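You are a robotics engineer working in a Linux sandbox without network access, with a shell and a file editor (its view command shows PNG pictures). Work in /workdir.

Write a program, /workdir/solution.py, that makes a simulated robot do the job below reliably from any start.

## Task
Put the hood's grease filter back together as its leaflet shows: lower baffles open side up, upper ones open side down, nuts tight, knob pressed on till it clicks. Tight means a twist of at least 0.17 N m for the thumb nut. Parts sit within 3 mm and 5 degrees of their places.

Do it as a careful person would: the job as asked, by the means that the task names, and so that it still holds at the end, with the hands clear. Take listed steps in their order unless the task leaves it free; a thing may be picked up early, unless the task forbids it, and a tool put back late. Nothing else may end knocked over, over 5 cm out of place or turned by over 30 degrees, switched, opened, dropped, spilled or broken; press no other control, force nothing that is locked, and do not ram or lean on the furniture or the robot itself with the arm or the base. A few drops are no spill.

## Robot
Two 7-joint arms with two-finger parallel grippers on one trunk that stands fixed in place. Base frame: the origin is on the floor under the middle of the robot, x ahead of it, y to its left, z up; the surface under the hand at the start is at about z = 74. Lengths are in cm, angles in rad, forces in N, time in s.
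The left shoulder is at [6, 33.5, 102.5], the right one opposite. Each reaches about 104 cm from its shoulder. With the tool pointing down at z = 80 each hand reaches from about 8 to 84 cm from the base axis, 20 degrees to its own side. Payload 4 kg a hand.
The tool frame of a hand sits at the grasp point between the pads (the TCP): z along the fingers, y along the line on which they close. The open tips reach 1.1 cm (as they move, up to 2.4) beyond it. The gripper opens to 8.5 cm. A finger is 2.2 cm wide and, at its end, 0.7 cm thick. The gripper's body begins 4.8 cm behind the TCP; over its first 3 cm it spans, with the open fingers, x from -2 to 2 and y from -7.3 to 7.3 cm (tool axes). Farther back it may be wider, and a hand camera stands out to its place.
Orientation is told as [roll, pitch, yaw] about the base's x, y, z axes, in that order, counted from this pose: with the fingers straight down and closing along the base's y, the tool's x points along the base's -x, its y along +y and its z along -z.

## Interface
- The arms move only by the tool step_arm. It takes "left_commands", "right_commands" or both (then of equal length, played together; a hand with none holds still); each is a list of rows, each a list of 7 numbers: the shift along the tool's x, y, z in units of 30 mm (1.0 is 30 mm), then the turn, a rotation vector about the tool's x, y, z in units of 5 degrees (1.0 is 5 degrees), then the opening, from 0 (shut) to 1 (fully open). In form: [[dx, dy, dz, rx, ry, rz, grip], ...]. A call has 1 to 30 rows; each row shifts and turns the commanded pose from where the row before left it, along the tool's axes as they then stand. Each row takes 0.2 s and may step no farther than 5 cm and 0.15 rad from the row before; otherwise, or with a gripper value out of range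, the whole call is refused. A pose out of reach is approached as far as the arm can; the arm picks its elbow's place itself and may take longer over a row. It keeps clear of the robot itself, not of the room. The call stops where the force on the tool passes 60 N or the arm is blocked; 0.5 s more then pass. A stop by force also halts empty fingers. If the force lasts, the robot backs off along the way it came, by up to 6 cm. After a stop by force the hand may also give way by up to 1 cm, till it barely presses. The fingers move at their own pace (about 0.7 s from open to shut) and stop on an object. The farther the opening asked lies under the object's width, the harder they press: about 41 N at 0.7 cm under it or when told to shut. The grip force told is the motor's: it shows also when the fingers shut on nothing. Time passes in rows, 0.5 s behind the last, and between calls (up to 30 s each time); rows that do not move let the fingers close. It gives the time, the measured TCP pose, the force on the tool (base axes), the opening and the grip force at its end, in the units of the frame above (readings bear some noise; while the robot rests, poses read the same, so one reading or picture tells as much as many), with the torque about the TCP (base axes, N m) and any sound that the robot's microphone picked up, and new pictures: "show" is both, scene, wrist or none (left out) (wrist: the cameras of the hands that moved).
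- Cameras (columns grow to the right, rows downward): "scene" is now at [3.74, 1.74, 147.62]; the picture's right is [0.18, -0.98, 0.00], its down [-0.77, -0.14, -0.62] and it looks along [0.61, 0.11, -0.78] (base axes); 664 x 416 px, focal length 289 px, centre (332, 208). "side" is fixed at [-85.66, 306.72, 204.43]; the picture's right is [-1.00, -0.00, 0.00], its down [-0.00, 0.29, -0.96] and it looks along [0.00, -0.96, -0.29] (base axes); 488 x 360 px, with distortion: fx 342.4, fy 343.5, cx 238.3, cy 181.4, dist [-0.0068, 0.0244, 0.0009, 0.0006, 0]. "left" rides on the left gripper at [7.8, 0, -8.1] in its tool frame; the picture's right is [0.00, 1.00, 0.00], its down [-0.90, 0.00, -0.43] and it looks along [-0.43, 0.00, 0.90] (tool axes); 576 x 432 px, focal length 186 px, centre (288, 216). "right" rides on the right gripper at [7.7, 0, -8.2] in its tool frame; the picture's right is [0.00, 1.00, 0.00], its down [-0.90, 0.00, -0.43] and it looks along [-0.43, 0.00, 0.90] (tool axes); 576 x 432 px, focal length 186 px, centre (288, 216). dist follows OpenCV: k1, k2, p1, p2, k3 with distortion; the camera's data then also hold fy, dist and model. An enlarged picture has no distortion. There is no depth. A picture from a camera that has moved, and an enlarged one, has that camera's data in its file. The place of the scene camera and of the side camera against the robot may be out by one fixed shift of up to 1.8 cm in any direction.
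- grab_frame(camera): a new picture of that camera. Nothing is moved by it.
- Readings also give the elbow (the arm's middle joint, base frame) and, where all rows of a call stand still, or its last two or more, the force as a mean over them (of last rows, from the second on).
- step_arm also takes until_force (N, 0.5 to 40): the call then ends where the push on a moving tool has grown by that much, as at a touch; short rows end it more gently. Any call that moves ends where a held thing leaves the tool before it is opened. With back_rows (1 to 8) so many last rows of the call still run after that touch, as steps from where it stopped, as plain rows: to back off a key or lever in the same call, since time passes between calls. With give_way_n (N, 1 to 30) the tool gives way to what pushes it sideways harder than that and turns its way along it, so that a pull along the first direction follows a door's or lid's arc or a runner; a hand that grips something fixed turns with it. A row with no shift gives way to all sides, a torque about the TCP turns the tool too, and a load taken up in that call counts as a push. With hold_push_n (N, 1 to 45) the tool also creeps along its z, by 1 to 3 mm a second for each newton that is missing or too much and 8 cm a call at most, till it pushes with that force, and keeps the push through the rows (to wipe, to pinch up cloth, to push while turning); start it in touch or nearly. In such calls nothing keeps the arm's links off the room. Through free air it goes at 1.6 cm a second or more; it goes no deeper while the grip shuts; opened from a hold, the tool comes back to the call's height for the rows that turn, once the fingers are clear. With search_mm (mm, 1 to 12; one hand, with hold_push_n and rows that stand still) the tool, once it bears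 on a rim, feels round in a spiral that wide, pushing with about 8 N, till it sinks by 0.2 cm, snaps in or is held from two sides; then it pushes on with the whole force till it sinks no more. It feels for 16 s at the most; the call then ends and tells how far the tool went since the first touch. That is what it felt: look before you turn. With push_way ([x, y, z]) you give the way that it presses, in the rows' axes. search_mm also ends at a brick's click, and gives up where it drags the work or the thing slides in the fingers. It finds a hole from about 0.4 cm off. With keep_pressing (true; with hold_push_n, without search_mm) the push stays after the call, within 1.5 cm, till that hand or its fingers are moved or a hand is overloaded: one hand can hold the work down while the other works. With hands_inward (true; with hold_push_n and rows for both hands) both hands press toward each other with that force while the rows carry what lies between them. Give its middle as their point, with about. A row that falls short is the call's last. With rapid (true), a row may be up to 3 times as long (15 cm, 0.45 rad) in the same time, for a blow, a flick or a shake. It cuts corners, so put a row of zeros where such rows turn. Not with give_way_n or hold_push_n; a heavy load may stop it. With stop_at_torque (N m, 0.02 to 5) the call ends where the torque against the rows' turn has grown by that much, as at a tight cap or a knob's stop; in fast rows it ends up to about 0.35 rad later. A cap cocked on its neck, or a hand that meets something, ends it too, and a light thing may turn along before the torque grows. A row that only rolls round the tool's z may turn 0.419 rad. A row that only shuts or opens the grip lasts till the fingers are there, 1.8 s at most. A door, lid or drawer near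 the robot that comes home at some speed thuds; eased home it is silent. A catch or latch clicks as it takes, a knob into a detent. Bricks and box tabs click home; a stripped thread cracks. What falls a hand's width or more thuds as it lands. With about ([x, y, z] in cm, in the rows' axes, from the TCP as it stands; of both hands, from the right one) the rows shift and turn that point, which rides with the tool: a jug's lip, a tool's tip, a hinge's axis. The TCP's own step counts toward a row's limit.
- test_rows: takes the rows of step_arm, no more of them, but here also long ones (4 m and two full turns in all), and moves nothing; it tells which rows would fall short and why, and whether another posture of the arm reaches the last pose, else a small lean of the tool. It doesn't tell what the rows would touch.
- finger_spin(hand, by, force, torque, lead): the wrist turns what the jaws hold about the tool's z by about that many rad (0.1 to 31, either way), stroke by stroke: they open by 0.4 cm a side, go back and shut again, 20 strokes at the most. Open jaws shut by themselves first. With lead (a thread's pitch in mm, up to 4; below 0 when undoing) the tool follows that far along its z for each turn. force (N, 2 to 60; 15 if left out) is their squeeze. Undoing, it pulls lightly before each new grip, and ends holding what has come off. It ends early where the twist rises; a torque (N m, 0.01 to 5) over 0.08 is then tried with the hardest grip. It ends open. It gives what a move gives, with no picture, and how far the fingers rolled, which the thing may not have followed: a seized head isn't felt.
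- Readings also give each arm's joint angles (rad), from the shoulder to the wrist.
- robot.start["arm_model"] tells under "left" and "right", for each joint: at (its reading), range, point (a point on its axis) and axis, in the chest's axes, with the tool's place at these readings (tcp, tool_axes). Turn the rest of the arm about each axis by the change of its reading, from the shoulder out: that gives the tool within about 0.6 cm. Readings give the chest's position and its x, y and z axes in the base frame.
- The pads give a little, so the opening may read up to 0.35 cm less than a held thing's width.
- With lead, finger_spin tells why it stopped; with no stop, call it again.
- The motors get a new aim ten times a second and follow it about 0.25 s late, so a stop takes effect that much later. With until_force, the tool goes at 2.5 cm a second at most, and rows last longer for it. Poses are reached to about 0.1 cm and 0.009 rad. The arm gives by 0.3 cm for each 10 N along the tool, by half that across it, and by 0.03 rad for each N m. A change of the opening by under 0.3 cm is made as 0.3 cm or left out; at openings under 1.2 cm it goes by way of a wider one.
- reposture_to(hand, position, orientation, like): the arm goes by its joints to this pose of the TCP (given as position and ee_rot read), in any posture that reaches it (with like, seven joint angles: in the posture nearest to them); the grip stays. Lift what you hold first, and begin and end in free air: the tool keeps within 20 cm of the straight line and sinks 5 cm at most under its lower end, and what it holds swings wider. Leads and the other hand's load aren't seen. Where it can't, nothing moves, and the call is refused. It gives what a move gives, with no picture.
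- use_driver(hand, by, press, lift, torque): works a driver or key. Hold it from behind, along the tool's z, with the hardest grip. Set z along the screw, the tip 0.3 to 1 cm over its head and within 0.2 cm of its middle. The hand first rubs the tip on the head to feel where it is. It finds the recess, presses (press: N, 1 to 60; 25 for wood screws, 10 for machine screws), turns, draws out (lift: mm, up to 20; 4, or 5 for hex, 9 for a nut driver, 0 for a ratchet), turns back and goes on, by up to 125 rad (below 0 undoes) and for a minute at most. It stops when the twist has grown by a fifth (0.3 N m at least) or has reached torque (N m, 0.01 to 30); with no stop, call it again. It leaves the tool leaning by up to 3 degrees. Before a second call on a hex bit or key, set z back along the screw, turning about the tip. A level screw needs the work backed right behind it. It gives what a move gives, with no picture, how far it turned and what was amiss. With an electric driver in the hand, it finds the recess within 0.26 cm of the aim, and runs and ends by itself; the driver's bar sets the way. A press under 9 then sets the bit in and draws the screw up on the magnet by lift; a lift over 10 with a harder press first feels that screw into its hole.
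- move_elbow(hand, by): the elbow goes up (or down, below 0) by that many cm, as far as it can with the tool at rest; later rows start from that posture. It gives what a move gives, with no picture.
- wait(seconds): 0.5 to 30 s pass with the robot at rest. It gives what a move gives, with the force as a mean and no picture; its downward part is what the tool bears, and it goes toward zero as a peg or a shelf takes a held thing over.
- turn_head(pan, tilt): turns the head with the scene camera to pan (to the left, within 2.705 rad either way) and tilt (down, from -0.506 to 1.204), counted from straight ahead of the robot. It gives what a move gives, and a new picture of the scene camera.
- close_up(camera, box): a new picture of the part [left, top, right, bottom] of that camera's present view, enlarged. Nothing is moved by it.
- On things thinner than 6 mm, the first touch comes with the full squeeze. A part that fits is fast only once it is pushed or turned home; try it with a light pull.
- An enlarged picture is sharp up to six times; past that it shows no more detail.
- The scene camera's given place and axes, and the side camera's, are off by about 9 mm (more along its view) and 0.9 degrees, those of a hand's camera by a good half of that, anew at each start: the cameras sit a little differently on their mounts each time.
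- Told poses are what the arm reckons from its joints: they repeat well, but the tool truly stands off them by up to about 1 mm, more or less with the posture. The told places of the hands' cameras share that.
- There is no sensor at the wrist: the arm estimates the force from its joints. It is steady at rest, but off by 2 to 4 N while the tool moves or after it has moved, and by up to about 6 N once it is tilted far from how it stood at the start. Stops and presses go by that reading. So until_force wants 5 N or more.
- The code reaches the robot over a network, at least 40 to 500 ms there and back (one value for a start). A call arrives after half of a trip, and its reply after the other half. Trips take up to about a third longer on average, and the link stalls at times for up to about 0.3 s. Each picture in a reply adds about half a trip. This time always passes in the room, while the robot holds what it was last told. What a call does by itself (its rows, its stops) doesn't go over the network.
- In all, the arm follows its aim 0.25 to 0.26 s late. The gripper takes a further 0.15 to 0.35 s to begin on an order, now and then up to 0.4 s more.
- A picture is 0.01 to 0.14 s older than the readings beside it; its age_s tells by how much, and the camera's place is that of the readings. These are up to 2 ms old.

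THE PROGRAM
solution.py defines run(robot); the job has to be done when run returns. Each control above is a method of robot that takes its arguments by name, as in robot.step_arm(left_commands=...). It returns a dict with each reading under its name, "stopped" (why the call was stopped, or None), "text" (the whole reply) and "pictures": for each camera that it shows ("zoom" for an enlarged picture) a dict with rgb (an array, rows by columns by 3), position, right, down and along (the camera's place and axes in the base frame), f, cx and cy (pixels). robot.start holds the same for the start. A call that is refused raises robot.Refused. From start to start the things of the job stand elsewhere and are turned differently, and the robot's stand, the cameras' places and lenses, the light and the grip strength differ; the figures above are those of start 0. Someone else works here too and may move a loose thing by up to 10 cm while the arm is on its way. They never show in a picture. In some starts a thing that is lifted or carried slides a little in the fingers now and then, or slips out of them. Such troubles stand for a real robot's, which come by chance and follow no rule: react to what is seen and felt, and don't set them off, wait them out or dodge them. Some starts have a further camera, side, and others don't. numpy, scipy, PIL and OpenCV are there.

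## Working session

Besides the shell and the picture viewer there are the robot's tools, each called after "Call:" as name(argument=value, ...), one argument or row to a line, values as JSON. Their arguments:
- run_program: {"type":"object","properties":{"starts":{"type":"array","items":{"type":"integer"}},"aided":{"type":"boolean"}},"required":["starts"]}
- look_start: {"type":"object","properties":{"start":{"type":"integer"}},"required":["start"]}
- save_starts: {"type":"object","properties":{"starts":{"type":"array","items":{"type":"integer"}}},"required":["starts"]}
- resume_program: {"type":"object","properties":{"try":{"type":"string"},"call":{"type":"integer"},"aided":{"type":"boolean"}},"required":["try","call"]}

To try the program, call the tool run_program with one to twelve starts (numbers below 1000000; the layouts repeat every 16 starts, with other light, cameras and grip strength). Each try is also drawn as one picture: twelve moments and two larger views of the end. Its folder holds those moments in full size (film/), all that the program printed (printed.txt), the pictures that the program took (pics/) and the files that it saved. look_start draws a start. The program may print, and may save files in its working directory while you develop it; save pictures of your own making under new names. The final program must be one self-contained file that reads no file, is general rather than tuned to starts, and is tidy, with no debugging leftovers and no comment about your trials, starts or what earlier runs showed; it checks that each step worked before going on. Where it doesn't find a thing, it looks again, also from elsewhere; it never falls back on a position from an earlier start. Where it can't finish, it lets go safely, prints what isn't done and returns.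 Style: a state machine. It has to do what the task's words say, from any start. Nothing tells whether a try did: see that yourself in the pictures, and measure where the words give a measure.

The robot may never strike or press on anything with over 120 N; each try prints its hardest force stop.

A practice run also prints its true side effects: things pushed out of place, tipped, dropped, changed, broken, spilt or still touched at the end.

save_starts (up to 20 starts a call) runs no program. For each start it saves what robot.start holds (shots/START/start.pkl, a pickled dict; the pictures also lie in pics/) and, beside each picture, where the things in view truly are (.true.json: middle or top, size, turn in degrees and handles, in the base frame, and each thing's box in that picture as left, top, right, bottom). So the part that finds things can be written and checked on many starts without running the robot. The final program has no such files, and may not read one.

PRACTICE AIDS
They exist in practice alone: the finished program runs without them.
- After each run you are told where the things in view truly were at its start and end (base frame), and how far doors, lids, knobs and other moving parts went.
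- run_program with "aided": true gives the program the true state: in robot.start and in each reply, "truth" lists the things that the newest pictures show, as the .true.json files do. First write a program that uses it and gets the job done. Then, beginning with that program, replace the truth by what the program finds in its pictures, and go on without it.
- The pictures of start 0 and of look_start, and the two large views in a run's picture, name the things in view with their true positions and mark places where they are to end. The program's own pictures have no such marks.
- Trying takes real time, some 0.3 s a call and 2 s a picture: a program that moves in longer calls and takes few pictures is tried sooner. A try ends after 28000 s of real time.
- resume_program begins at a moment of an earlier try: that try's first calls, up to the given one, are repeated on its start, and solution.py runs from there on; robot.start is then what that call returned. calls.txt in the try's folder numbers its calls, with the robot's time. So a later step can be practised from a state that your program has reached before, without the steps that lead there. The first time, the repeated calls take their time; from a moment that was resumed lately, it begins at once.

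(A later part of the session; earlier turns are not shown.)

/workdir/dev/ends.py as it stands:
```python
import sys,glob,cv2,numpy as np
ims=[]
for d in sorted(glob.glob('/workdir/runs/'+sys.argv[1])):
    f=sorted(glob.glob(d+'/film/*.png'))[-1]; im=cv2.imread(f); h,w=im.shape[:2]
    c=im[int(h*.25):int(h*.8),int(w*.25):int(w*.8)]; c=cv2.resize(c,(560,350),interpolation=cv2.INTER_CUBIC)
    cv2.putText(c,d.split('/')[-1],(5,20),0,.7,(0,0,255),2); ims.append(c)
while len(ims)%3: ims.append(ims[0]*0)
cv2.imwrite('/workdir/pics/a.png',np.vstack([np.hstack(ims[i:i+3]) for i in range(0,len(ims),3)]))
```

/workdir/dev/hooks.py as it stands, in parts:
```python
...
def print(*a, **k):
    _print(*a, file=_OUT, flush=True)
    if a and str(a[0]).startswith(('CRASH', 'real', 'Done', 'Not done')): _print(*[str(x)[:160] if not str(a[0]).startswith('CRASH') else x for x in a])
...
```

Call:
run_program(
  starts=[160,161,162,163,164,165,166,167,168,169,170,171],
)

```text
start 160: the program ran to its end; ended at 1867 s after 686 calls; force stops 0; side effects: none; picture: runs/030_start160/film.png
truly, at the start (base frame, cm): filter frame middle [70.5, 1.5, 77.2], turned -90.0 degrees; baffle middle [70.0, 19.0, 75.8], turned -90.0 degrees; baffle middle [70.0, 24.6, 75.8], turned -90.0 degrees; baffle middle [70.0, 30.2, 75.8], turned -90.0 degrees; baffle middle [72.6, 35.8, 75.8], turned -94.0 degrees; baffle middle [60.8, 46.6, 75.5], turned 102.0 degrees; baffle middle [70.0, -16.0, 75.8], turned 90.0 degrees; baffle middle [70.0, -21.8, 75.8], turned 90.0 degrees; baffle middle [70.0, -27.6, 75.8], turned 90.0 degrees; baffle middle [70.0, -33.4, 75.8], turned 90.0 degrees; clamp bar middle [56.2, 16.5, 75.6], turned -90.0 degrees; clamp bar middle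 [56.2, -13.5, 75.6], turned -90.0 degrees; thumb nut middle [44.2, 0.9, 74.7], turned 177.0 degrees; thumb nut middle [50.8, 15.5, 75.9], turned -90.0 degrees; thumb nut middle [44.9, -4.5, 74.7], turned 25.0 degrees; thumb nut middle [46.6, -10.4, 75.1], turned 62.0 degrees
truly, at the end (base frame, cm): filter frame middle [70.3, 1.4, 77.2], turned -90.0 degrees; baffle middle [70.3, -7.0, 76.2], turned -90.0 degrees; baffle middle [70.3, 9.8, 76.2], turned -90.0 degrees; baffle middle [70.3, -2.7, 76.2], turned -90.0 degrees; baffle middle [70.3, 1.4, 76.2], turned -90.0 degrees; baffle middle [70.4, 5.6, 76.2], turned 90.0 degrees; baffle middle [70.3, 7.7, 76.8], turned 89.0 degrees; baffle middle [70.3, 3.5, 76.8], turned 90.0 degrees; baffle middle [70.3, -0.7, 76.8], turned 90.0 degrees; baffle middle [70.3, -4.9, 76.8], turned 90.0 degrees; clamp bar middle [61.5, 1.5, 77.9], turned -90.0 degrees; clamp bar middle [79.1, 1.5, 77.9], turned -90.0 degrees; thumb nut middle [61.5, 13.0, 79.0], turned -51.0 degrees; thumb nut middle [79.1, 13.0, 79.0], turned 81.0 degrees; thumb nut middle [79.1, -10.2, 79.0], turned 113.0 degrees; thumb nut middle [61.5, -10.2, 79.0], turned -178.0 degrees
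Trouble: the fingers hold 0.0 cm, not 0.1 cm
Done: the filter is together.

start 161: the program ran to its end; ended at 1687 s after 612 calls; force stops 0; side effects: none; picture: runs/030_start161/film.png
truly, at the start (base frame, cm): filter frame middle [69.5, 1.1, 77.2], turned -89.0 degrees; baffle middle [68.9, 18.6, 75.8], turned -89.0 degrees; baffle middle [68.8, 24.2, 75.8], turned -89.0 degrees; baffle middle [68.7, 29.8, 75.8], turned -89.0 degrees; baffle middle [68.7, 35.4, 75.8], turned -89.0 degrees; baffle middle [68.6, 41.0, 75.8], turned -89.0 degrees; baffle middle [69.2, -16.4, 75.8], turned 91.0 degrees; baffle middle [69.3, -22.2, 75.8], turned 91.0 degrees; baffle middle [69.3, -28.0, 75.8], turned 91.0 degrees; baffle middle [69.4, -33.8, 75.8], turned 91.0 degrees; clamp bar middle [55.1, 15.9, 75.6], turned -89.0 degrees; clamp bar middle [55.4, -14.1, 75.6], turned -89.0 degrees; thumb nut middle [42.8, 15.4, 74.7], turned -55.0 degrees; thumb nut middle [41.0, 0.4, 74.7], turned -8.0 degrees; thumb nut middle [49.9, -6.1, 75.9], turned -89.0 degrees; thumb nut middle [48.8, -15.4, 75.9], turned 39.0 degrees
truly, at the end (base frame, cm): filter frame middle [69.1, 1.0, 77.2], turned -89.0 degrees; baffle middle [69.2, -7.4, 76.2], turned -89.0 degrees; baffle middle [69.1, 9.4, 76.2], turned -90.0 degrees; baffle middle [69.1, -3.2, 76.2], turned -89.0 degrees; baffle middle [69.1, 1.0, 76.2], turned -89.0 degrees; baffle middle [69.1, 5.2, 76.2], turned -90.0 degrees; baffle middle [69.0, 7.3, 76.8], turned 91.0 degrees; baffle middle [69.0, 3.1, 76.8], turned 91.0 degrees; baffle middle [69.1, -1.1, 76.8], turned 91.0 degrees; baffle middle [69.1, -5.3, 76.8], turned 91.0 degrees; clamp bar middle [77.9, 1.1, 77.9],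 turned -89.0 degrees; clamp bar middle [60.3, 1.0, 77.9], turned -89.0 degrees; thumb nut middle [77.7, 12.7, 79.0], turned 144.0 degrees; thumb nut middle [60.4, -10.7, 79.0], turned 85.0 degrees; thumb nut middle [60.1, 12.5, 79.0], turned 40.0 degrees; thumb nut middle [78.0, -10.5, 79.0], turned 66.0 degrees
Done: the filter is together.

start 162: the program ran to its end; ended at 1786 s after 680 calls; force stops 0; side effects: none; picture: runs/030_start162/film.png
truly, at the start (base frame, cm): filter frame middle [70.5, 6.5, 77.2], turned -90.0 degrees; baffle middle [70.0, 24.0, 75.8], turned -90.0 degrees; baffle middle [70.0, 29.6, 75.8], turned -90.0 degrees; baffle middle [70.0, 35.2, 75.8], turned -90.0 degrees; baffle middle [70.0, 40.8, 75.8], turned -90.0 degrees; baffle middle [72.7, 53.1, 74.6], turned 86.0 degrees; baffle middle [70.0, -11.0, 75.8], turned 90.0 degrees; baffle middle [70.0, -16.8, 75.8], turned 90.0 degrees; baffle middle [70.0, -22.6, 75.8], turned 90.0 degrees; baffle middle [70.0, -28.4, 75.8], turned 90.0 degrees; clamp bar middle [56.2, 21.5, 75.6], turned -90.0 degrees; clamp bar middle [56.2, -8.5, 75.6], turned -90.0 degrees; thumb nut middle [50.8, 13.5, 75.9], turned -90.0 degrees; thumb nut middle [41.0, 15.2, 74.7], turned -16.0 degrees; thumb nut middle [45.2, 1.2, 74.7], turned -13.0 degrees; thumb nut middle [46.7, -12.4, 75.2], turned -95.0 degrees
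truly, at the end (base frame, cm): filter frame middle [70.4, 6.2, 77.2], turned -90.0 degrees; baffle middle [70.4, -2.2, 76.2], turned -90.0 degrees; baffle middle [70.4, 14.6, 76.2], turned -90.0 degrees; baffle middle [70.4, 2.0, 76.2], turned -90.0 degrees; baffle middle [70.4, 6.2, 76.2], turned -90.0 degrees; baffle middle [70.3, 10.4, 76.2], turned 90.0 degrees; baffle middle [70.3, 12.6, 76.8], turned 90.0 degrees; baffle middle [70.3, 8.4, 76.8], turned 90.0 degrees; baffle middle [70.4, 4.2, 76.8], turned 90.0 degrees; baffle middle [70.3, -0.1, 76.8], turned 90.0 degrees; clamp bar middle [79.2, 6.3, 77.9], turned 90.0 degrees; clamp bar middle [61.6, 6.2, 77.9], turned -90.0 degrees; thumb nut middle [79.2, 17.8, 79.0], turned 99.0 degrees; thumb nut middle [61.6, 17.8, 79.0], turned 122.0 degrees; thumb nut middle [61.5, -5.4, 79.0], turned 127.0 degrees; thumb nut middle [79.1, -5.4, 79.0], turned 6.0 degrees
Done: the filter is together.

start 163: the program ran to its end; ended at 1702 s after 657 calls; force stops 0; side effects: none; picture: runs/030_start163/film.png
truly, at the start (base frame, cm): filter frame middle [70.5, 1.5, 77.2], turned -90.0 degrees; baffle middle [70.0, 19.0, 75.8], turned -90.0 degrees; baffle middle [70.0, 24.6, 75.8], turned -90.0 degrees; baffle middle [70.0, 30.2, 75.8], turned -90.0 degrees; baffle middle [70.0, 35.8, 75.8], turned -90.0 degrees; baffle middle [60.6, 44.7, 75.8], turned 114.0 degrees; baffle middle [70.0, -16.0, 75.8], turned 90.0 degrees; baffle middle [70.0, -21.8, 75.8], turned 90.0 degrees; baffle middle [70.0, -27.6, 75.8], turned 90.0 degrees; baffle middle [70.0, -33.4, 75.8], turned 90.0 degrees; clamp bar middle [56.2, 16.5, 75.6], turned -90.0 degrees; clamp bar middle [56.2, -13.5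, 75.6], turned -90.0 degrees; thumb nut middle [50.8, 8.5, 75.9], turned -90.0 degrees; thumb nut middle [43.6, -4.8, 74.7], turned -29.0 degrees; thumb nut middle [42.8, -0.1, 74.7], turned 74.0 degrees; thumb nut middle [52.4, -15.9, 75.9], turned 78.0 degrees
truly, at the end (base frame, cm): filter frame middle [70.5, 1.4, 77.2], turned -90.0 degrees; baffle middle [70.5, -7.0, 76.2], turned -90.0 degrees; baffle middle [70.5, 9.9, 76.2], turned -90.0 degrees; baffle middle [70.5, -2.8, 76.2], turned -90.0 degrees; baffle middle [70.5, 1.4, 76.2], turned -91.0 degrees; baffle middle [70.5, 5.6, 76.2], turned 90.0 degrees; baffle middle [70.5, 7.7, 76.8], turned 90.0 degrees; baffle middle [70.5, 3.5, 76.8], turned 90.0 degrees; baffle middle [70.5, -0.7, 76.8], turned 90.0 degrees; baffle middle [70.5, -4.9, 76.8], turned 90.0 degrees; clamp bar middle [61.7, 1.5, 77.9], turned -90.0 degrees; clamp bar middle [79.4, 1.4, 77.9], turned -90.0 degrees; thumb nut middle [79.4, 13.0, 79.0], turned 108.0 degrees; thumb nut middle [61.6, -10.1, 79.0], turned 62.0 degrees; thumb nut middle [61.8, 13.1, 79.0], turned -154.0 degrees; thumb nut middle [79.2, -10.2, 79.0], turned 118.0 degrees
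Trouble: the clamp bar has moved
Done: the filter is together.

start 164: the program ran to its end; ended at 1655 s after 634 calls; force stops 0; side effects: none; picture: runs/030_start164/film.png
truly, at the start (base frame, cm): filter frame middle [70.5, 6.5, 77.2], turned -90.0 degrees; baffle middle [70.0, 24.0, 75.8], turned -90.0 degrees; baffle middle [70.0, 29.6, 75.8], turned -90.0 degrees; baffle middle [72.4, 36.3, 75.8], turned -89.0 degrees; baffle middle [70.0, 40.8, 75.8], turned -90.0 degrees; baffle middle [70.3, 49.3, 75.8], turned 71.0 degrees; baffle middle [70.0, -11.0, 75.8], turned 90.0 degrees; baffle middle [70.0, -16.8, 75.8], turned 90.0 degrees; baffle middle [70.0, -22.6, 75.8], turned 90.0 degrees; baffle middle [70.0, -28.4, 75.8], turned 90.0 degrees; clamp bar middle [56.2, 21.5, 75.6], turned -90.0 degrees; clamp bar middle [56.2, -8.5, 75.6], turned -90.0 degrees; thumb nut middle [45.0, 20.5, 74.7], turned -121.0 degrees; thumb nut middle [50.8, 20.5, 75.9], turned -90.0 degrees; thumb nut middle [44.0, 6.1, 74.7], turned 101.0 degrees; thumb nut middle [48.1, -5.0, 75.9], turned -46.0 degrees
truly, at the end (base frame, cm): filter frame middle [70.3, 6.3, 77.2], turned -90.0 degrees; baffle middle [70.2, -2.1, 76.2], turned -90.0 degrees; baffle middle [70.3, 14.7, 76.2], turned -90.0 degrees; baffle middle [70.2, 2.1, 76.2], turned -91.0 degrees; baffle middle [70.3, 6.3, 76.2], turned -90.0 degrees; baffle middle [70.3, 10.5, 76.2], turned 90.0 degrees; baffle middle [70.3, 12.6, 76.8], turned 90.0 degrees; baffle middle [70.3, 8.4, 76.8], turned 89.0 degrees; baffle middle [70.3, 4.2, 76.8], turned 90.0 degrees; baffle middle [70.2, 0.0, 76.8], turned 89.0 degrees; clamp bar middle [79.1, 6.3, 77.9], turned 90.0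 degrees; clamp bar middle [61.5, 6.4, 77.9], turned -90.0 degrees; thumb nut middle [79.1, 17.8, 79.0], turned -7.0 degrees; thumb nut middle [61.5, 17.9, 79.0], turned 43.0 degrees; thumb nut middle [61.4, -5.3, 79.0], turned -140.0 degrees; thumb nut middle [79.0, -5.4, 79.0], turned -30.0 degrees
Done: the filter is together.

start 165: the program ran to its end; ended at 1901 s after 691 calls; force stops 0; side effects: none; picture: runs/030_start165/film.png
truly, at the start (base frame, cm): filter frame middle [70.5, 1.5, 77.2], turned -90.0 degrees; baffle middle [70.0, 19.0, 75.8], turned -90.0 degrees; baffle middle [70.0, 24.6, 75.8], turned -90.0 degrees; baffle middle [70.0, 30.2, 75.8], turned -90.0 degrees; baffle middle [70.0, 35.8, 75.8], turned -90.0 degrees; baffle middle [70.4, 43.6, 75.8], turned 77.0 degrees; baffle middle [70.0, -16.0, 75.8], turned 90.0 degrees; baffle middle [70.0, -21.8, 75.8], turned 90.0 degrees; baffle middle [70.0, -27.6, 75.8], turned 90.0 degrees; baffle middle [70.0, -33.4, 75.8], turned 90.0 degrees; clamp bar middle [56.2, 16.5, 75.6], turned -90.0 degrees; clamp bar middle [56.2, -13.5, 75.6], turned -90.0 degrees; thumb nut middle [50.8, 8.5, 75.9], turned -90.0 degrees; thumb nut middle [44.0, 11.5, 74.7], turned -78.0 degrees; thumb nut middle [44.3, -2.3, 74.7], turned -4.0 degrees; thumb nut middle [51.2, -15.2, 75.9], turned 56.0 degrees
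truly, at the end (base frame, cm): filter frame middle [70.4, 1.3, 77.2], turned -90.0 degrees; baffle middle [70.4, -7.1, 76.2], turned -90.0 degrees; baffle middle [70.4, 5.5, 76.2], turned -90.0 degrees; baffle middle [70.5, 9.7, 76.2], turned -90.0 degrees; baffle middle [70.4, -2.8, 76.2], turned -90.0 degrees; baffle middle [70.4, 1.3, 76.2], turned 90.0 degrees; baffle middle [70.5, 7.6, 76.8], turned 90.0 degrees; baffle middle [70.4, 3.4, 76.8], turned 90.0 degrees; baffle middle [70.3, -0.7, 76.8], turned 90.0 degrees; baffle middle [70.3, -5.0, 76.8], turned 90.0 degrees; clamp bar middle [61.6, 1.4, 77.9], turned -90.0 degrees; clamp bar middle [79.1, 1.3, 77.9], turned -90.0 degrees; thumb nut middle [61.6, 12.9, 79.0], turned 42.0 degrees; thumb nut middle [79.2, 12.9, 79.0], turned 127.0 degrees; thumb nut middle [61.6, -10.3, 79.0], turned 76.0 degrees; thumb nut middle [79.2, -10.3, 79.0], turned 94.0 degrees
Trouble: the lower baffle has moved
Trouble: stopped in row 5 (left hand): the held thing left the tool; the commanded pose is now the measured one
Trouble: stopped in row 1 (left hand): the held thing left the tool; the commanded pose is now the measured one
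Done: the filter is together.

start 166: the program ran to its end; ended at 1692 s after 611 calls; force stops 0; side effects: none; picture: runs/030_start166/film.png
truly, at the start (base frame, cm): filter frame middle [70.8, 1.7, 77.2], turned -90.0 degrees; baffle middle [70.3, 19.2, 75.8], turned -90.0 degrees; baffle middle [70.3, 24.8, 75.8], turned -90.0 degrees; baffle middle [70.3, 30.4, 75.8], turned -90.0 degrees; baffle middle [70.3, 36.0, 75.8], turned -90.0 degrees; baffle middle [70.3, 41.6, 75.8], turned -90.0 degrees; baffle middle [70.4, -15.8, 75.8], turned 90.0 degrees; baffle middle [70.4, -21.6, 75.8], turned 90.0 degrees; baffle middle [70.4, -27.4, 75.8], turned 90.0 degrees; baffle middle [70.4, -33.2, 75.8], turned 90.0 degrees; clamp bar middle [56.5, 16.7, 75.6], turned -90.0 degrees; clamp bar middle [56.6, -13.3, 75.6], turned -90.0 degrees; thumb nut middle [41.6, 8.8, 74.7], turned -138.0 degrees; thumb nut middle [45.3, -6.2, 74.7], turned -89.0 degrees; thumb nut middle [44.6, 16.9, 74.7], turned 76.0 degrees; thumb nut middle [58.0, -33.3, 75.9], turned 110.0 degrees
truly, at the end (base frame, cm): filter frame middle [70.7, 1.5, 77.2], turned -90.0 degrees; baffle middle [70.6, -6.9, 76.2], turned -90.0 degrees; baffle middle [70.7, 9.9, 76.2], turned -91.0 degrees; baffle middle [70.6, -2.7, 76.2], turned -90.0 degrees; baffle middle [70.6, 1.5, 76.2], turned -91.0 degrees; baffle middle [70.7, 5.7, 76.2], turned -90.0 degrees; baffle middle [70.7, 7.9, 76.8], turned 90.0 degrees; baffle middle [70.6, 3.7, 76.8], turned 90.0 degrees; baffle middle [70.7, -0.6, 76.8], turned 90.0 degrees; baffle middle [70.7, -4.8, 76.8], turned 90.0 degrees; clamp bar middle [61.8, 1.7, 77.9], turned -90.0 degrees; clamp bar middle [79.5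, 1.5, 77.9], turned -90.0 degrees; thumb nut middle [61.8, -10.0, 79.0], turned -144.0 degrees; thumb nut middle [79.4, -10.1, 79.0], turned 19.0 degrees; thumb nut middle [79.6, 13.1, 79.0], turned -102.0 degrees; thumb nut middle [62.0, 13.2, 79.0], turned -53.0 degrees
Done: the filter is together.

start 167: the program ran to its end; ended at 1557 s after 596 calls; force stops 0; side effects: none; picture: runs/030_start167/film.png
truly, at the start (base frame, cm): filter frame middle [75.5, -3.5, 77.2], turned -90.0 degrees; baffle middle [75.0, 14.0, 75.8], turned -90.0 degrees; baffle middle [75.0, 19.6, 75.8], turned -90.0 degrees; baffle middle [75.0, 25.2, 75.8], turned -90.0 degrees; baffle middle [75.0, 30.8, 75.8], turned -90.0 degrees; baffle middle [75.0, 36.4, 75.8], turned -90.0 degrees; baffle middle [75.0, -21.0, 75.8], turned 90.0 degrees; baffle middle [75.0, -26.8, 75.8], turned 90.0 degrees; baffle middle [75.0, -32.6, 75.8], turned 90.0 degrees; baffle middle [75.0, -38.4, 75.8], turned 90.0 degrees; clamp bar middle [61.2, 11.5, 75.6], turned -90.0 degrees; clamp bar middle [62.2, -26.6, 75.6], turned 95.0 degrees; thumb nut middle [48.7, 5.1, 74.7], turned 66.0 degrees; thumb nut middle [46.9, -7.7, 74.7], turned 153.0 degrees; thumb nut middle [46.2, -1.6, 74.7], turned -155.0 degrees; thumb nut middle [53.7, -23.3, 75.9], turned -85.0 degrees
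truly, at the end (base frame, cm): filter frame middle [75.3, -3.3, 77.2], turned -90.0 degrees; baffle middle [75.4, -11.8, 76.2], turned -90.0 degrees; baffle middle [75.2, 5.1, 76.2], turned -90.0 degrees; baffle middle [75.4, -7.5, 76.2], turned -90.0 degrees; baffle middle [75.3, -3.4, 76.2], turned -90.0 degrees; baffle middle [75.3, 0.8, 76.2], turned -90.0 degrees; baffle middle [75.2, 2.9, 76.8], turned 90.0 degrees; baffle middle [75.3, -1.2, 76.8], turned 90.0 degrees; baffle middle [75.4, -5.4, 76.8], turned 90.0 degrees; baffle middle [75.3, -9.7, 76.8], turned 90.0 degrees; clamp bar middle [66.6, -3.3, 77.9], turned -90.0 degrees; clamp bar middle [84.1, -3.2, 77.9], turned -90.0 degrees; thumb nut middle [84.1, 8.3, 79.0], turned 165.0 degrees; thumb nut middle [66.6, -14.9, 79.0], turned -138.0 degrees; thumb nut middle [66.5, 8.3, 79.0], turned -27.0 degrees; thumb nut middle [84.2, -14.9, 79.0], turned -48.0 degrees
Done: the filter is together.

start 168: the program ran to its end; ended at 2009 s after 712 calls; force stops 0; side effects: none; picture: runs/030_start168/film.png
truly, at the start (base frame, cm): filter frame middle [74.5, -1.0, 77.2], turned -89.0 degrees; baffle middle [73.6, 16.5, 75.8], turned -89.0 degrees; baffle middle [73.6, 22.1, 75.8], turned -89.0 degrees; baffle middle [73.5, 27.7, 75.8], turned -89.0 degrees; baffle middle [73.4, 33.3, 75.8], turned -89.0 degrees; baffle middle [76.5, 43.6, 75.6], turned 84.0 degrees; baffle middle [74.3, -18.5, 75.8], turned 91.0 degrees; baffle middle [74.4, -24.3, 75.8], turned 91.0 degrees; baffle middle [74.5, -30.1, 75.8], turned 91.0 degrees; baffle middle [74.6, -35.9, 75.8], turned 91.0 degrees; clamp bar middle [59.9, 13.8, 75.6], turned -89.0 degrees; clamp bar middle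 [71.1, -43.9, 75.6], turned -5.0 degrees; thumb nut middle [47.1, 14.9, 74.7], turned 58.0 degrees; thumb nut middle [46.5, -1.6, 74.7], turned 2.0 degrees; thumb nut middle [46.1, 4.3, 74.7], turned -36.0 degrees; thumb nut middle [50.3, -17.2, 75.2], turned 94.0 degrees
truly, at the end (base frame, cm): filter frame middle [74.2, -1.0, 77.2], turned -89.0 degrees; baffle middle [74.3, -9.5, 76.2], turned -89.0 degrees; baffle middle [74.1, 7.5, 76.2], turned -89.0 degrees; baffle middle [74.1, 3.2, 76.2], turned -89.0 degrees; baffle middle [74.2, -5.2, 76.2], turned -89.0 degrees; baffle middle [74.2, -1.0, 76.2], turned 91.0 degrees; baffle middle [74.4, -7.2, 76.8], turned 91.0 degrees; baffle middle [74.1, 5.3, 76.8], turned 91.0 degrees; baffle middle [74.3, 1.2, 76.8], turned 91.0 degrees; baffle middle [74.3, -3.1, 76.8], turned 91.0 degrees; clamp bar middle [83.1, -0.7, 77.9], turned -89.0 degrees; clamp bar middle [65.5, -1.1, 77.9], turned 91.0 degrees; thumb nut middle [82.8, 10.8, 79.0], turned -120.0 degrees; thumb nut middle [65.7, -12.7, 79.0], turned 115.0 degrees; thumb nut middle [65.2, 10.5, 79.0], turned 95.0 degrees; thumb nut middle [83.3, -12.4, 79.0], turned 23.0 degrees
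Trouble: the lower baffle is not to be made out
Done: the filter is together.

start 169: the program ran to its end; ended at 1864 s after 790 calls; force stops 0; side effects: none; picture: runs/030_start169/film.png
truly, at the start (base frame, cm): filter frame middle [75.5, 6.5, 77.2], turned -90.0 degrees; baffle middle [75.0, 24.0, 75.8], turned -90.0 degrees; baffle middle [75.0, 29.6, 75.8], turned -90.0 degrees; baffle middle [75.0, 35.2, 75.8], turned -90.0 degrees; baffle middle [75.0, 40.8, 75.8], turned -90.0 degrees; baffle middle [68.9, 50.2, 75.8], turned 88.0 degrees; baffle middle [75.0, -11.0, 75.8], turned 90.0 degrees; baffle middle [75.0, -16.8, 75.8], turned 90.0 degrees; baffle middle [75.0, -22.6, 75.8], turned 90.0 degrees; baffle middle [75.0, -28.4, 75.8], turned 90.0 degrees; clamp bar middle [61.2, 21.5, 75.6], turned -90.0 degrees; clamp bar middle [61.2, -8.5, 75.6], turned -90.0 degrees; thumb nut middle [47.2, 18.8, 74.7], turned -54.0 degrees; thumb nut middle [45.9, 12.8, 74.7], turned -97.0 degrees; thumb nut middle [46.3, 1.0, 74.7], turned 31.0 degrees; thumb nut middle [51.8, -5.6, 75.2], turned -107.0 degrees
truly, at the end (base frame, cm): filter frame middle [75.5, 6.6, 77.2], turned -90.0 degrees; baffle middle [75.5, -1.8, 76.2], turned -90.0 degrees; baffle middle [75.5, 15.1, 76.2], turned -90.0 degrees; baffle middle [75.5, 2.4, 76.2], turned -90.0 degrees; baffle middle [75.5, 6.6, 76.2], turned -90.0 degrees; baffle middle [75.6, 10.8, 76.2], turned 90.0 degrees; baffle middle [75.5, 12.9, 76.8], turned 90.0 degrees; baffle middle [75.5, 8.7, 76.8], turned 90.0 degrees; baffle middle [75.5, 4.6, 76.8], turned 90.0 degrees; baffle middle [75.6, 0.3, 76.8], turned 90.0 degrees; clamp bar middle [84.3, 6.5, 77.9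], turned 90.0 degrees; clamp bar middle [66.7, 6.5, 77.9], turned -90.0 degrees; thumb nut middle [84.3, 18.2, 79.0], turned 83.0 degrees; thumb nut middle [84.3, -5.0, 79.0], turned -75.0 degrees; thumb nut middle [66.7, -5.0, 79.0], turned 125.0 degrees; thumb nut middle [66.7, 18.2, 79.0], turned 155.0 degrees
Trouble: stopped in row 5 (left hand): the held thing left the tool; the commanded pose is now the measured one
Trouble: the thumb nut has moved
Trouble: the fingers hold 0.0 cm, not 2.5 cm
Done: the filter is together.

start 170: the program ran to its end; ended at 1879 s after 794 calls; force stops 0; side effects: none; picture: runs/030_start170/film.png
truly, at the start (base frame, cm): filter frame middle [75.2, 0.2, 77.2], turned -89.0 degrees; baffle middle [52.8, 26.3, 75.8], turned -14.0 degrees; baffle middle [74.4, 23.3, 75.8], turned -89.0 degrees; baffle middle [74.3, 28.9, 75.8], turned -89.0 degrees; baffle middle [74.2, 34.5, 75.8], turned -89.0 degrees; baffle middle [74.2, 40.1, 75.8], turned -89.0 degrees; baffle middle [75.0, -17.3, 75.8], turned 91.0 degrees; baffle middle [75.0, -23.1, 75.8], turned 91.0 degrees; baffle middle [75.1, -28.9, 75.8], turned 91.0 degrees; baffle middle [75.2, -34.7, 75.8], turned 91.0 degrees; clamp bar middle [60.7, 15.0, 75.6], turned -89.0 degrees; clamp bar middle [61.1, -15.0, 75.6], turned -89.0 degrees; thumb nut middle [55.4, 6.9, 75.9], turned -89.0 degrees; thumb nut middle [55.3, 13.9, 75.9], turned -89.0 degrees; thumb nut middle [48.4, 9.2, 74.7], turned 87.0 degrees; thumb nut middle [51.2, -12.1, 75.2], turned -89.0 degrees
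truly, at the end (base frame, cm): filter frame middle [74.8, -0.1, 77.2], turned -90.0 degrees; baffle middle [74.7, 8.3, 76.2], turned -90.0 degrees; baffle middle [74.8, -8.5, 76.2], turned -90.0 degrees; baffle middle [74.8, -4.3, 76.2], turned -90.0 degrees; baffle middle [74.8, -0.1, 76.2], turned -90.0 degrees; baffle middle [74.7, 4.1, 76.2], turned -90.0 degrees; baffle middle [74.8, 6.2, 76.8], turned 90.0 degrees; baffle middle [74.8, 2.0, 76.8], turned 90.0 degrees; baffle middle [74.8, -2.2, 76.8], turned 90.0 degrees; baffle middle [74.8, -6.4, 76.8], turned 90.0 degrees; clamp bar middle [83.6, -0.1, 77.9], turned -90.0 degrees; clamp bar middle [65.9, -0.1, 77.9], turned -90.0 degrees; thumb nut middle [66.0, -11.7, 79.0], turned -1.0 degrees; thumb nut middle [83.6, 11.5, 79.0], turned 112.0 degrees; thumb nut middle [66.0, 11.5, 79.0], turned 172.0 degrees; thumb nut middle [83.6, -11.7, 79.0], turned 51.0 degrees
Trouble: stopped in row 3 (left hand): the held thing left the tool; the commanded pose is now the measured one
Done: the filter is together.

start 171: the program ran to its end; ended at 1552 s after 611 calls; force stops 0; side effects: none; picture: runs/030_start171/film.png
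truly, at the start (base frame, cm): filter frame middle [70.5, 1.5, 77.2], turned -90.0 degrees; baffle middle [70.0, 19.0, 75.8], turned -90.0 degrees; baffle middle [70.0, 24.6, 75.8], turned -90.0 degrees; baffle middle [70.0, 30.2, 75.8], turned -90.0 degrees; baffle middle [70.0, 35.8, 75.8], turned -90.0 degrees; baffle middle [72.5, 40.8, 75.8], turned -86.0 degrees; baffle middle [70.0, -16.0, 75.8], turned 90.0 degrees; baffle middle [70.0, -21.8, 75.8], turned 90.0 degrees; baffle middle [70.0, -27.6, 75.8], turned 90.0 degrees; baffle middle [70.0, -33.4, 75.8], turned 90.0 degrees; clamp bar middle [56.2, 16.5, 75.6], turned -90.0 degrees; clamp bar middle [66.3, -40.0, 75.6], turned -9.0 degrees; thumb nut middle [42.9, 16.8, 74.7], turned 114.0 degrees; thumb nut middle [44.5, 0.6, 74.7], turned -136.0 degrees; thumb nut middle [44.3, -4.6, 74.7], turned 62.0 degrees; thumb nut middle [50.8, -14.7, 75.9], turned -73.0 degrees
truly, at the end (base frame, cm): filter frame middle [70.4, 1.3, 77.2], turned -90.0 degrees; baffle middle [70.4, -7.1, 76.2], turned -90.0 degrees; baffle middle [70.5, 9.7, 76.2], turned -90.0 degrees; baffle middle [70.4, -2.9, 76.2], turned -90.0 degrees; baffle middle [70.5, 1.3, 76.2], turned -90.0 degrees; baffle middle [70.4, 5.5, 76.2], turned -90.0 degrees; baffle middle [70.5, 7.6, 76.8], turned 90.0 degrees; baffle middle [70.5, 3.4, 76.8], turned 90.0 degrees; baffle middle [70.4, -0.8, 76.8], turned 90.0 degrees; baffle middle [70.4, -5.0, 76.8], turned 90.0 degrees; clamp bar middle [79.3, 1.3, 77.9], turned 90.0 degrees; clamp bar middle [61.6, 1.3, 77.9], turned 90.0 degrees; thumb nut middle [79.3, 12.8, 79.0], turned -69.0 degrees; thumb nut middle [61.7, 12.9, 79.0], turned -14.0 degrees; thumb nut middle [61.5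, -10.3, 79.0], turned 150.0 degrees; thumb nut middle [79.1, -10.4, 79.0], turned -34.0 degrees
Trouble: the clamp bar has moved
Done: the filter is together.
```

```bash
cd /workdir; ls runs/030_start165 runs/030_start165/film | head -40; grep -n "spin" runs/030_start165/calls.txt | head -6 | cut -c1-260; tail -25 runs/030_start165/calls.txt | cut -c1-200; python3 dev/ends.py '030*'
```

```text
runs/030_start165:
calls.txt
film
film.png
pics
printed.txt
solution.py

runs/030_start165/film:
00_0s.png
01_47s.png
02_96s.png
03_155s.png
04_243s.png
05_380s.png
06_582s.png
07_762s.png
08_999s.png
09_1223s.png
10_1568s.png
11_1901s.png
521:521 998.8 s finger_spin
522:522 1059.1 s finger_spin
523:523 1097.9 s finger_spin
557:557 1222.9 s finger_spin
558:558 1295.3 s finger_spin
559:559 1333.8 s finger_spin
667 1853.7 s step_arm
668 1858.5 s step_arm
669 1860.2 s step_arm
670 1862.4 s step_arm
671 1862.8 s close_up
672 1863.5 s close_up
673 1865.5 s step_arm
674 1866.5 s step_arm
675 1867.5 s step_arm
676 1870.4 s step_arm
677 1873.4 s step_arm
678 1876.4 s step_arm
679 1876.8 s close_up
680 1879.1 s step_arm
681 1880.8 s step_arm
682 1882.2 s step_arm
683 1887.2 s step_arm
684 1889.3 s step_arm
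685 1890.9 s step_arm
686 1891.4 s close_up
687 1893.5 s step_arm
688 1894.5 s step_arm
689 1895.9 s step_arm
690 1898.1 s step_arm
691 1900.4 s step_arm
```

View /workdir/pics/a.png

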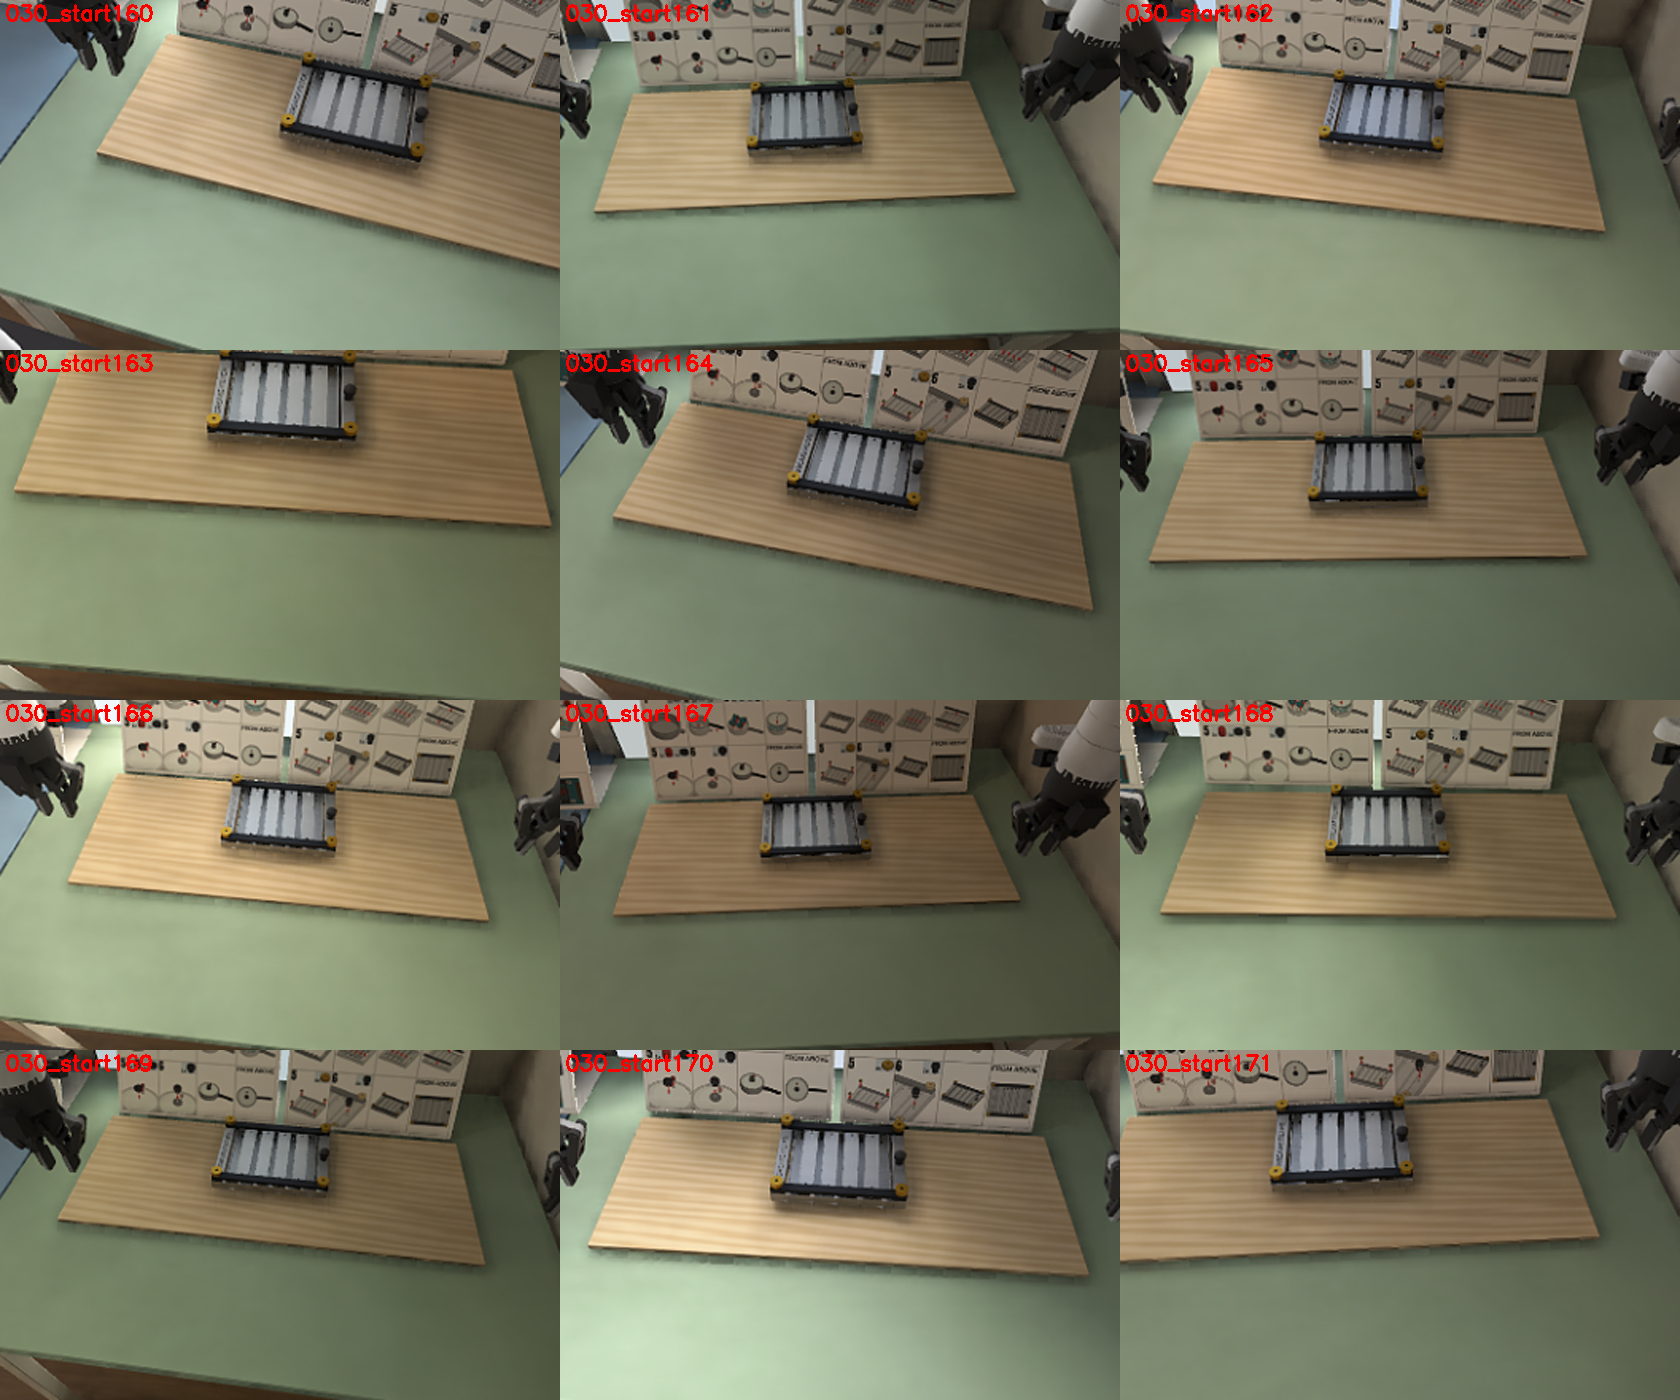

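```bash
cd /workdir; cat > dev/final_check.py <<'EOF'
import numpy as np
# frame x y, then 5 lower, 4 upper, 2 bars, 4 nuts (true end positions of run 030)
D={160:"70.3 1.4 70.3 -7.0 70.3 9.8 70.3 -2.7 70.3 1.4 70.4 5.6 70.3 7.7 70.3 3.5 70.3 -0.7 70.3 -4.9 61.5 1.5 79.1 1.5 61.5 13.0 79.1 13.0 79.1 -10.2 61.5 -10.2",
161:"69.1 1.0 69.2 -7.4 69.1 9.4 69.1 -3.2 69.1 1.0 69.1 5.2 69.0 7.3 69.0 3.1 69.1 -1.1 69.1 -5.3 77.9 1.1 60.3 1.0 77.7 12.7 60.4 -10.7 60.1 12.5 78.0 -10.5",
162:"70.4 6.2 70.4 -2.2 70.4 14.6 70.4 2.0 70.4 6.2 70.3 10.4 70.3 12.6 70.3 8.4 70.4 4.2 70.3 -0.1 79.2 6.3 61.6 6.2 79.2 17.8 61.6 17.8 61.5 -5.4 79.1 -5.4",
163:"70.5 1.4 70.5 -7.0 70.5 9.9 70.5 -2.8 70.5 1.4 70.5 5.6 70.5 7.7 70.5 3.5 70.5 -0.7 70.5 -4.9 61.7 1.5 79.4 1.4 79.4 13.0 61.6 -10.1 61.8 13.1 79.2 -10.2",
164:"70.3 6.3 70.2 -2.1 70.3 14.7 70.2 2.1 70.3 6.3 70.3 10.5 70.3 12.6 70.3 8.4 70.3 4.2 70.2 0.0 79.1 6.3 61.5 6.4 79.1 17.8 61.5 17.9 61.4 -5.3 79.0 -5.4",
165:"70.4 1.3 70.4 -7.1 70.4 5.5 70.5 9.7 70.4 -2.8 70.4 1.3 70.5 7.6 70.4 3.4 70.3 -0.7 70.3 -5.0 61.6 1.4 79.1 1.3 61.6 12.9 79.2 12.9 61.6 -10.3 79.2 -10.3",
166:"70.7 1.5 70.6 -6.9 70.7 9.9 70.6 -2.7 70.6 1.5 70.7 5.7 70.7 7.9 70.6 3.7 70.7 -0.6 70.7 -4.8 61.8 1.7 79.5 1.5 61.8 -10.0 79.4 -10.1 79.6 13.1 62.0 13.2",
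167:"75.3 -3.3 75.4 -11.8 75.2 5.1 75.4 -7.5 75.3 -3.4 75.3 0.8 75.2 2.9 75.3 -1.2 75.4 -5.4 75.3 -9.7 66.6 -3.3 84.1 -3.2 84.1 8.3 66.6 -14.9 66.5 8.3 84.2 -14.9",
168:"74.2 -1.0 74.3 -9.5 74.1 7.5 74.1 3.2 74.2 -5.2 74.2 -1.0 74.4 -7.2 74.1 5.3 74.3 1.2 74.3 -3.1 83.1 -0.7 65.5 -1.1 82.8 10.8 65.7 -12.7 65.2 10.5 83.3 -12.4",
169:"75.5 6.6 75.5 -1.8 75.5 15.1 75.5 2.4 75.5 6.6 75.6 10.8 75.5 12.9 75.5 8.7 75.5 4.6 75.6 0.3 84.3 6.5 66.7 6.5 84.3 18.2 84.3 -5.0 66.7 -5.0 66.7 18.2",
170:"74.8 -0.1 74.7 8.3 74.8 -8.5 74.8 -4.3 74.8 -0.1 74.7 4.1 74.8 6.2 74.8 2.0 74.8 -2.2 74.8 -6.4 83.6 -0.1 65.9 -0.1 66.0 -11.7 83.6 11.5 66.0 11.5 83.6 -11.7",
171:"70.4 1.3 70.4 -7.1 70.5 9.7 70.4 -2.9 70.5 1.3 70.4 5.5 70.5 7.6 70.5 3.4 70.4 -0.8 70.4 -5.0 79.3 1.3 61.6 1.3 79.3 12.8 61.7 12.9 61.5 -10.3 79.1 -10.4"}
G=[[(0,4.2*k) for k in range(-2,3)],[(0,4.2*k) for k in (-1.5,-.5,.5,1.5)],[(8.81*s,0) for s in(-1,1)],[(8.81*s,11.6*t) for s in(-1,1) for t in(-1,1)]]
for s,t in D.items():
    p=np.array(t.split(),float).reshape(-1,2); z=(p[1:]-p[0])@[1,1j]; parts=np.split(z,[5,9,11]); g=[np.array(a)@[1,1j] for a in G]
    n=parts[3]; yaw=np.angle((n*np.conj(g[3][abs(n[:,None]-g[3]).argmin(1)])).sum())
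    d=[abs(a[:,None]*np.exp(-1j*yaw)-b) for a,b in zip(parts,g)]
    print(s,'worst offset %.2f cm'%max(x.min(1).max() for x in d),'all seats distinct',all(len(set(x.argmin(1)))==len(x) for x in d))
EOF
python3 dev/final_check.py; grep -h "finger.*stopped\|finger.*torque" runs/029*/trace.txt | grep -o "rose to the torque[^|]*" | cut -c1-90 | sort | uniq -c | sort -rn | head -5; grep -ho "heard[^|]*" runs/029*/trace.txt | sort | uniq -c; md5sum solution.py runs/030_start160/solution.py
```

```text
160 worst offset 0.10 cm all seats distinct True
161 worst offset 0.11 cm all seats distinct True
162 worst offset 0.15 cm all seats distinct True
163 worst offset 0.12 cm all seats distinct True
164 worst offset 0.09 cm all seats distinct True
165 worst offset 0.14 cm all seats distinct True
166 worst offset 0.16 cm all seats distinct True
167 worst offset 0.13 cm all seats distinct True
168 worst offset 0.17 cm all seats distinct True
169 worst offset 0.10 cm all seats distinct True
170 worst offset 0.10 cm all seats distinct True
171 worst offset 0.11 cm all seats distinct True
     32 rose to the torque asked for
      8 heard: snap
62f40643ccb514eb3dde8d5496095742  solution.py
62f40643ccb514eb3dde8d5496095742  runs/030_start160/solution.py
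```

```bash
cd /workdir && md5sum solution.py old/solution_030.py && python3 -c "import ast;t=ast.parse(open('solution.py').read());print('parses; run defined:',any(isinstance(n,ast.FunctionDef) and n.name=='run' for n in t.body))" && grep -nE "open\(|pickle|imread|imwrite|np\.load|np\.save|truth" solution.py; wc -l solution.py
```

```text
62f40643ccb514eb3dde8d5496095742  solution.py
62f40643ccb514eb3dde8d5496095742  old/solution_030.py
parses; run defined: True
1822 solution.py
```

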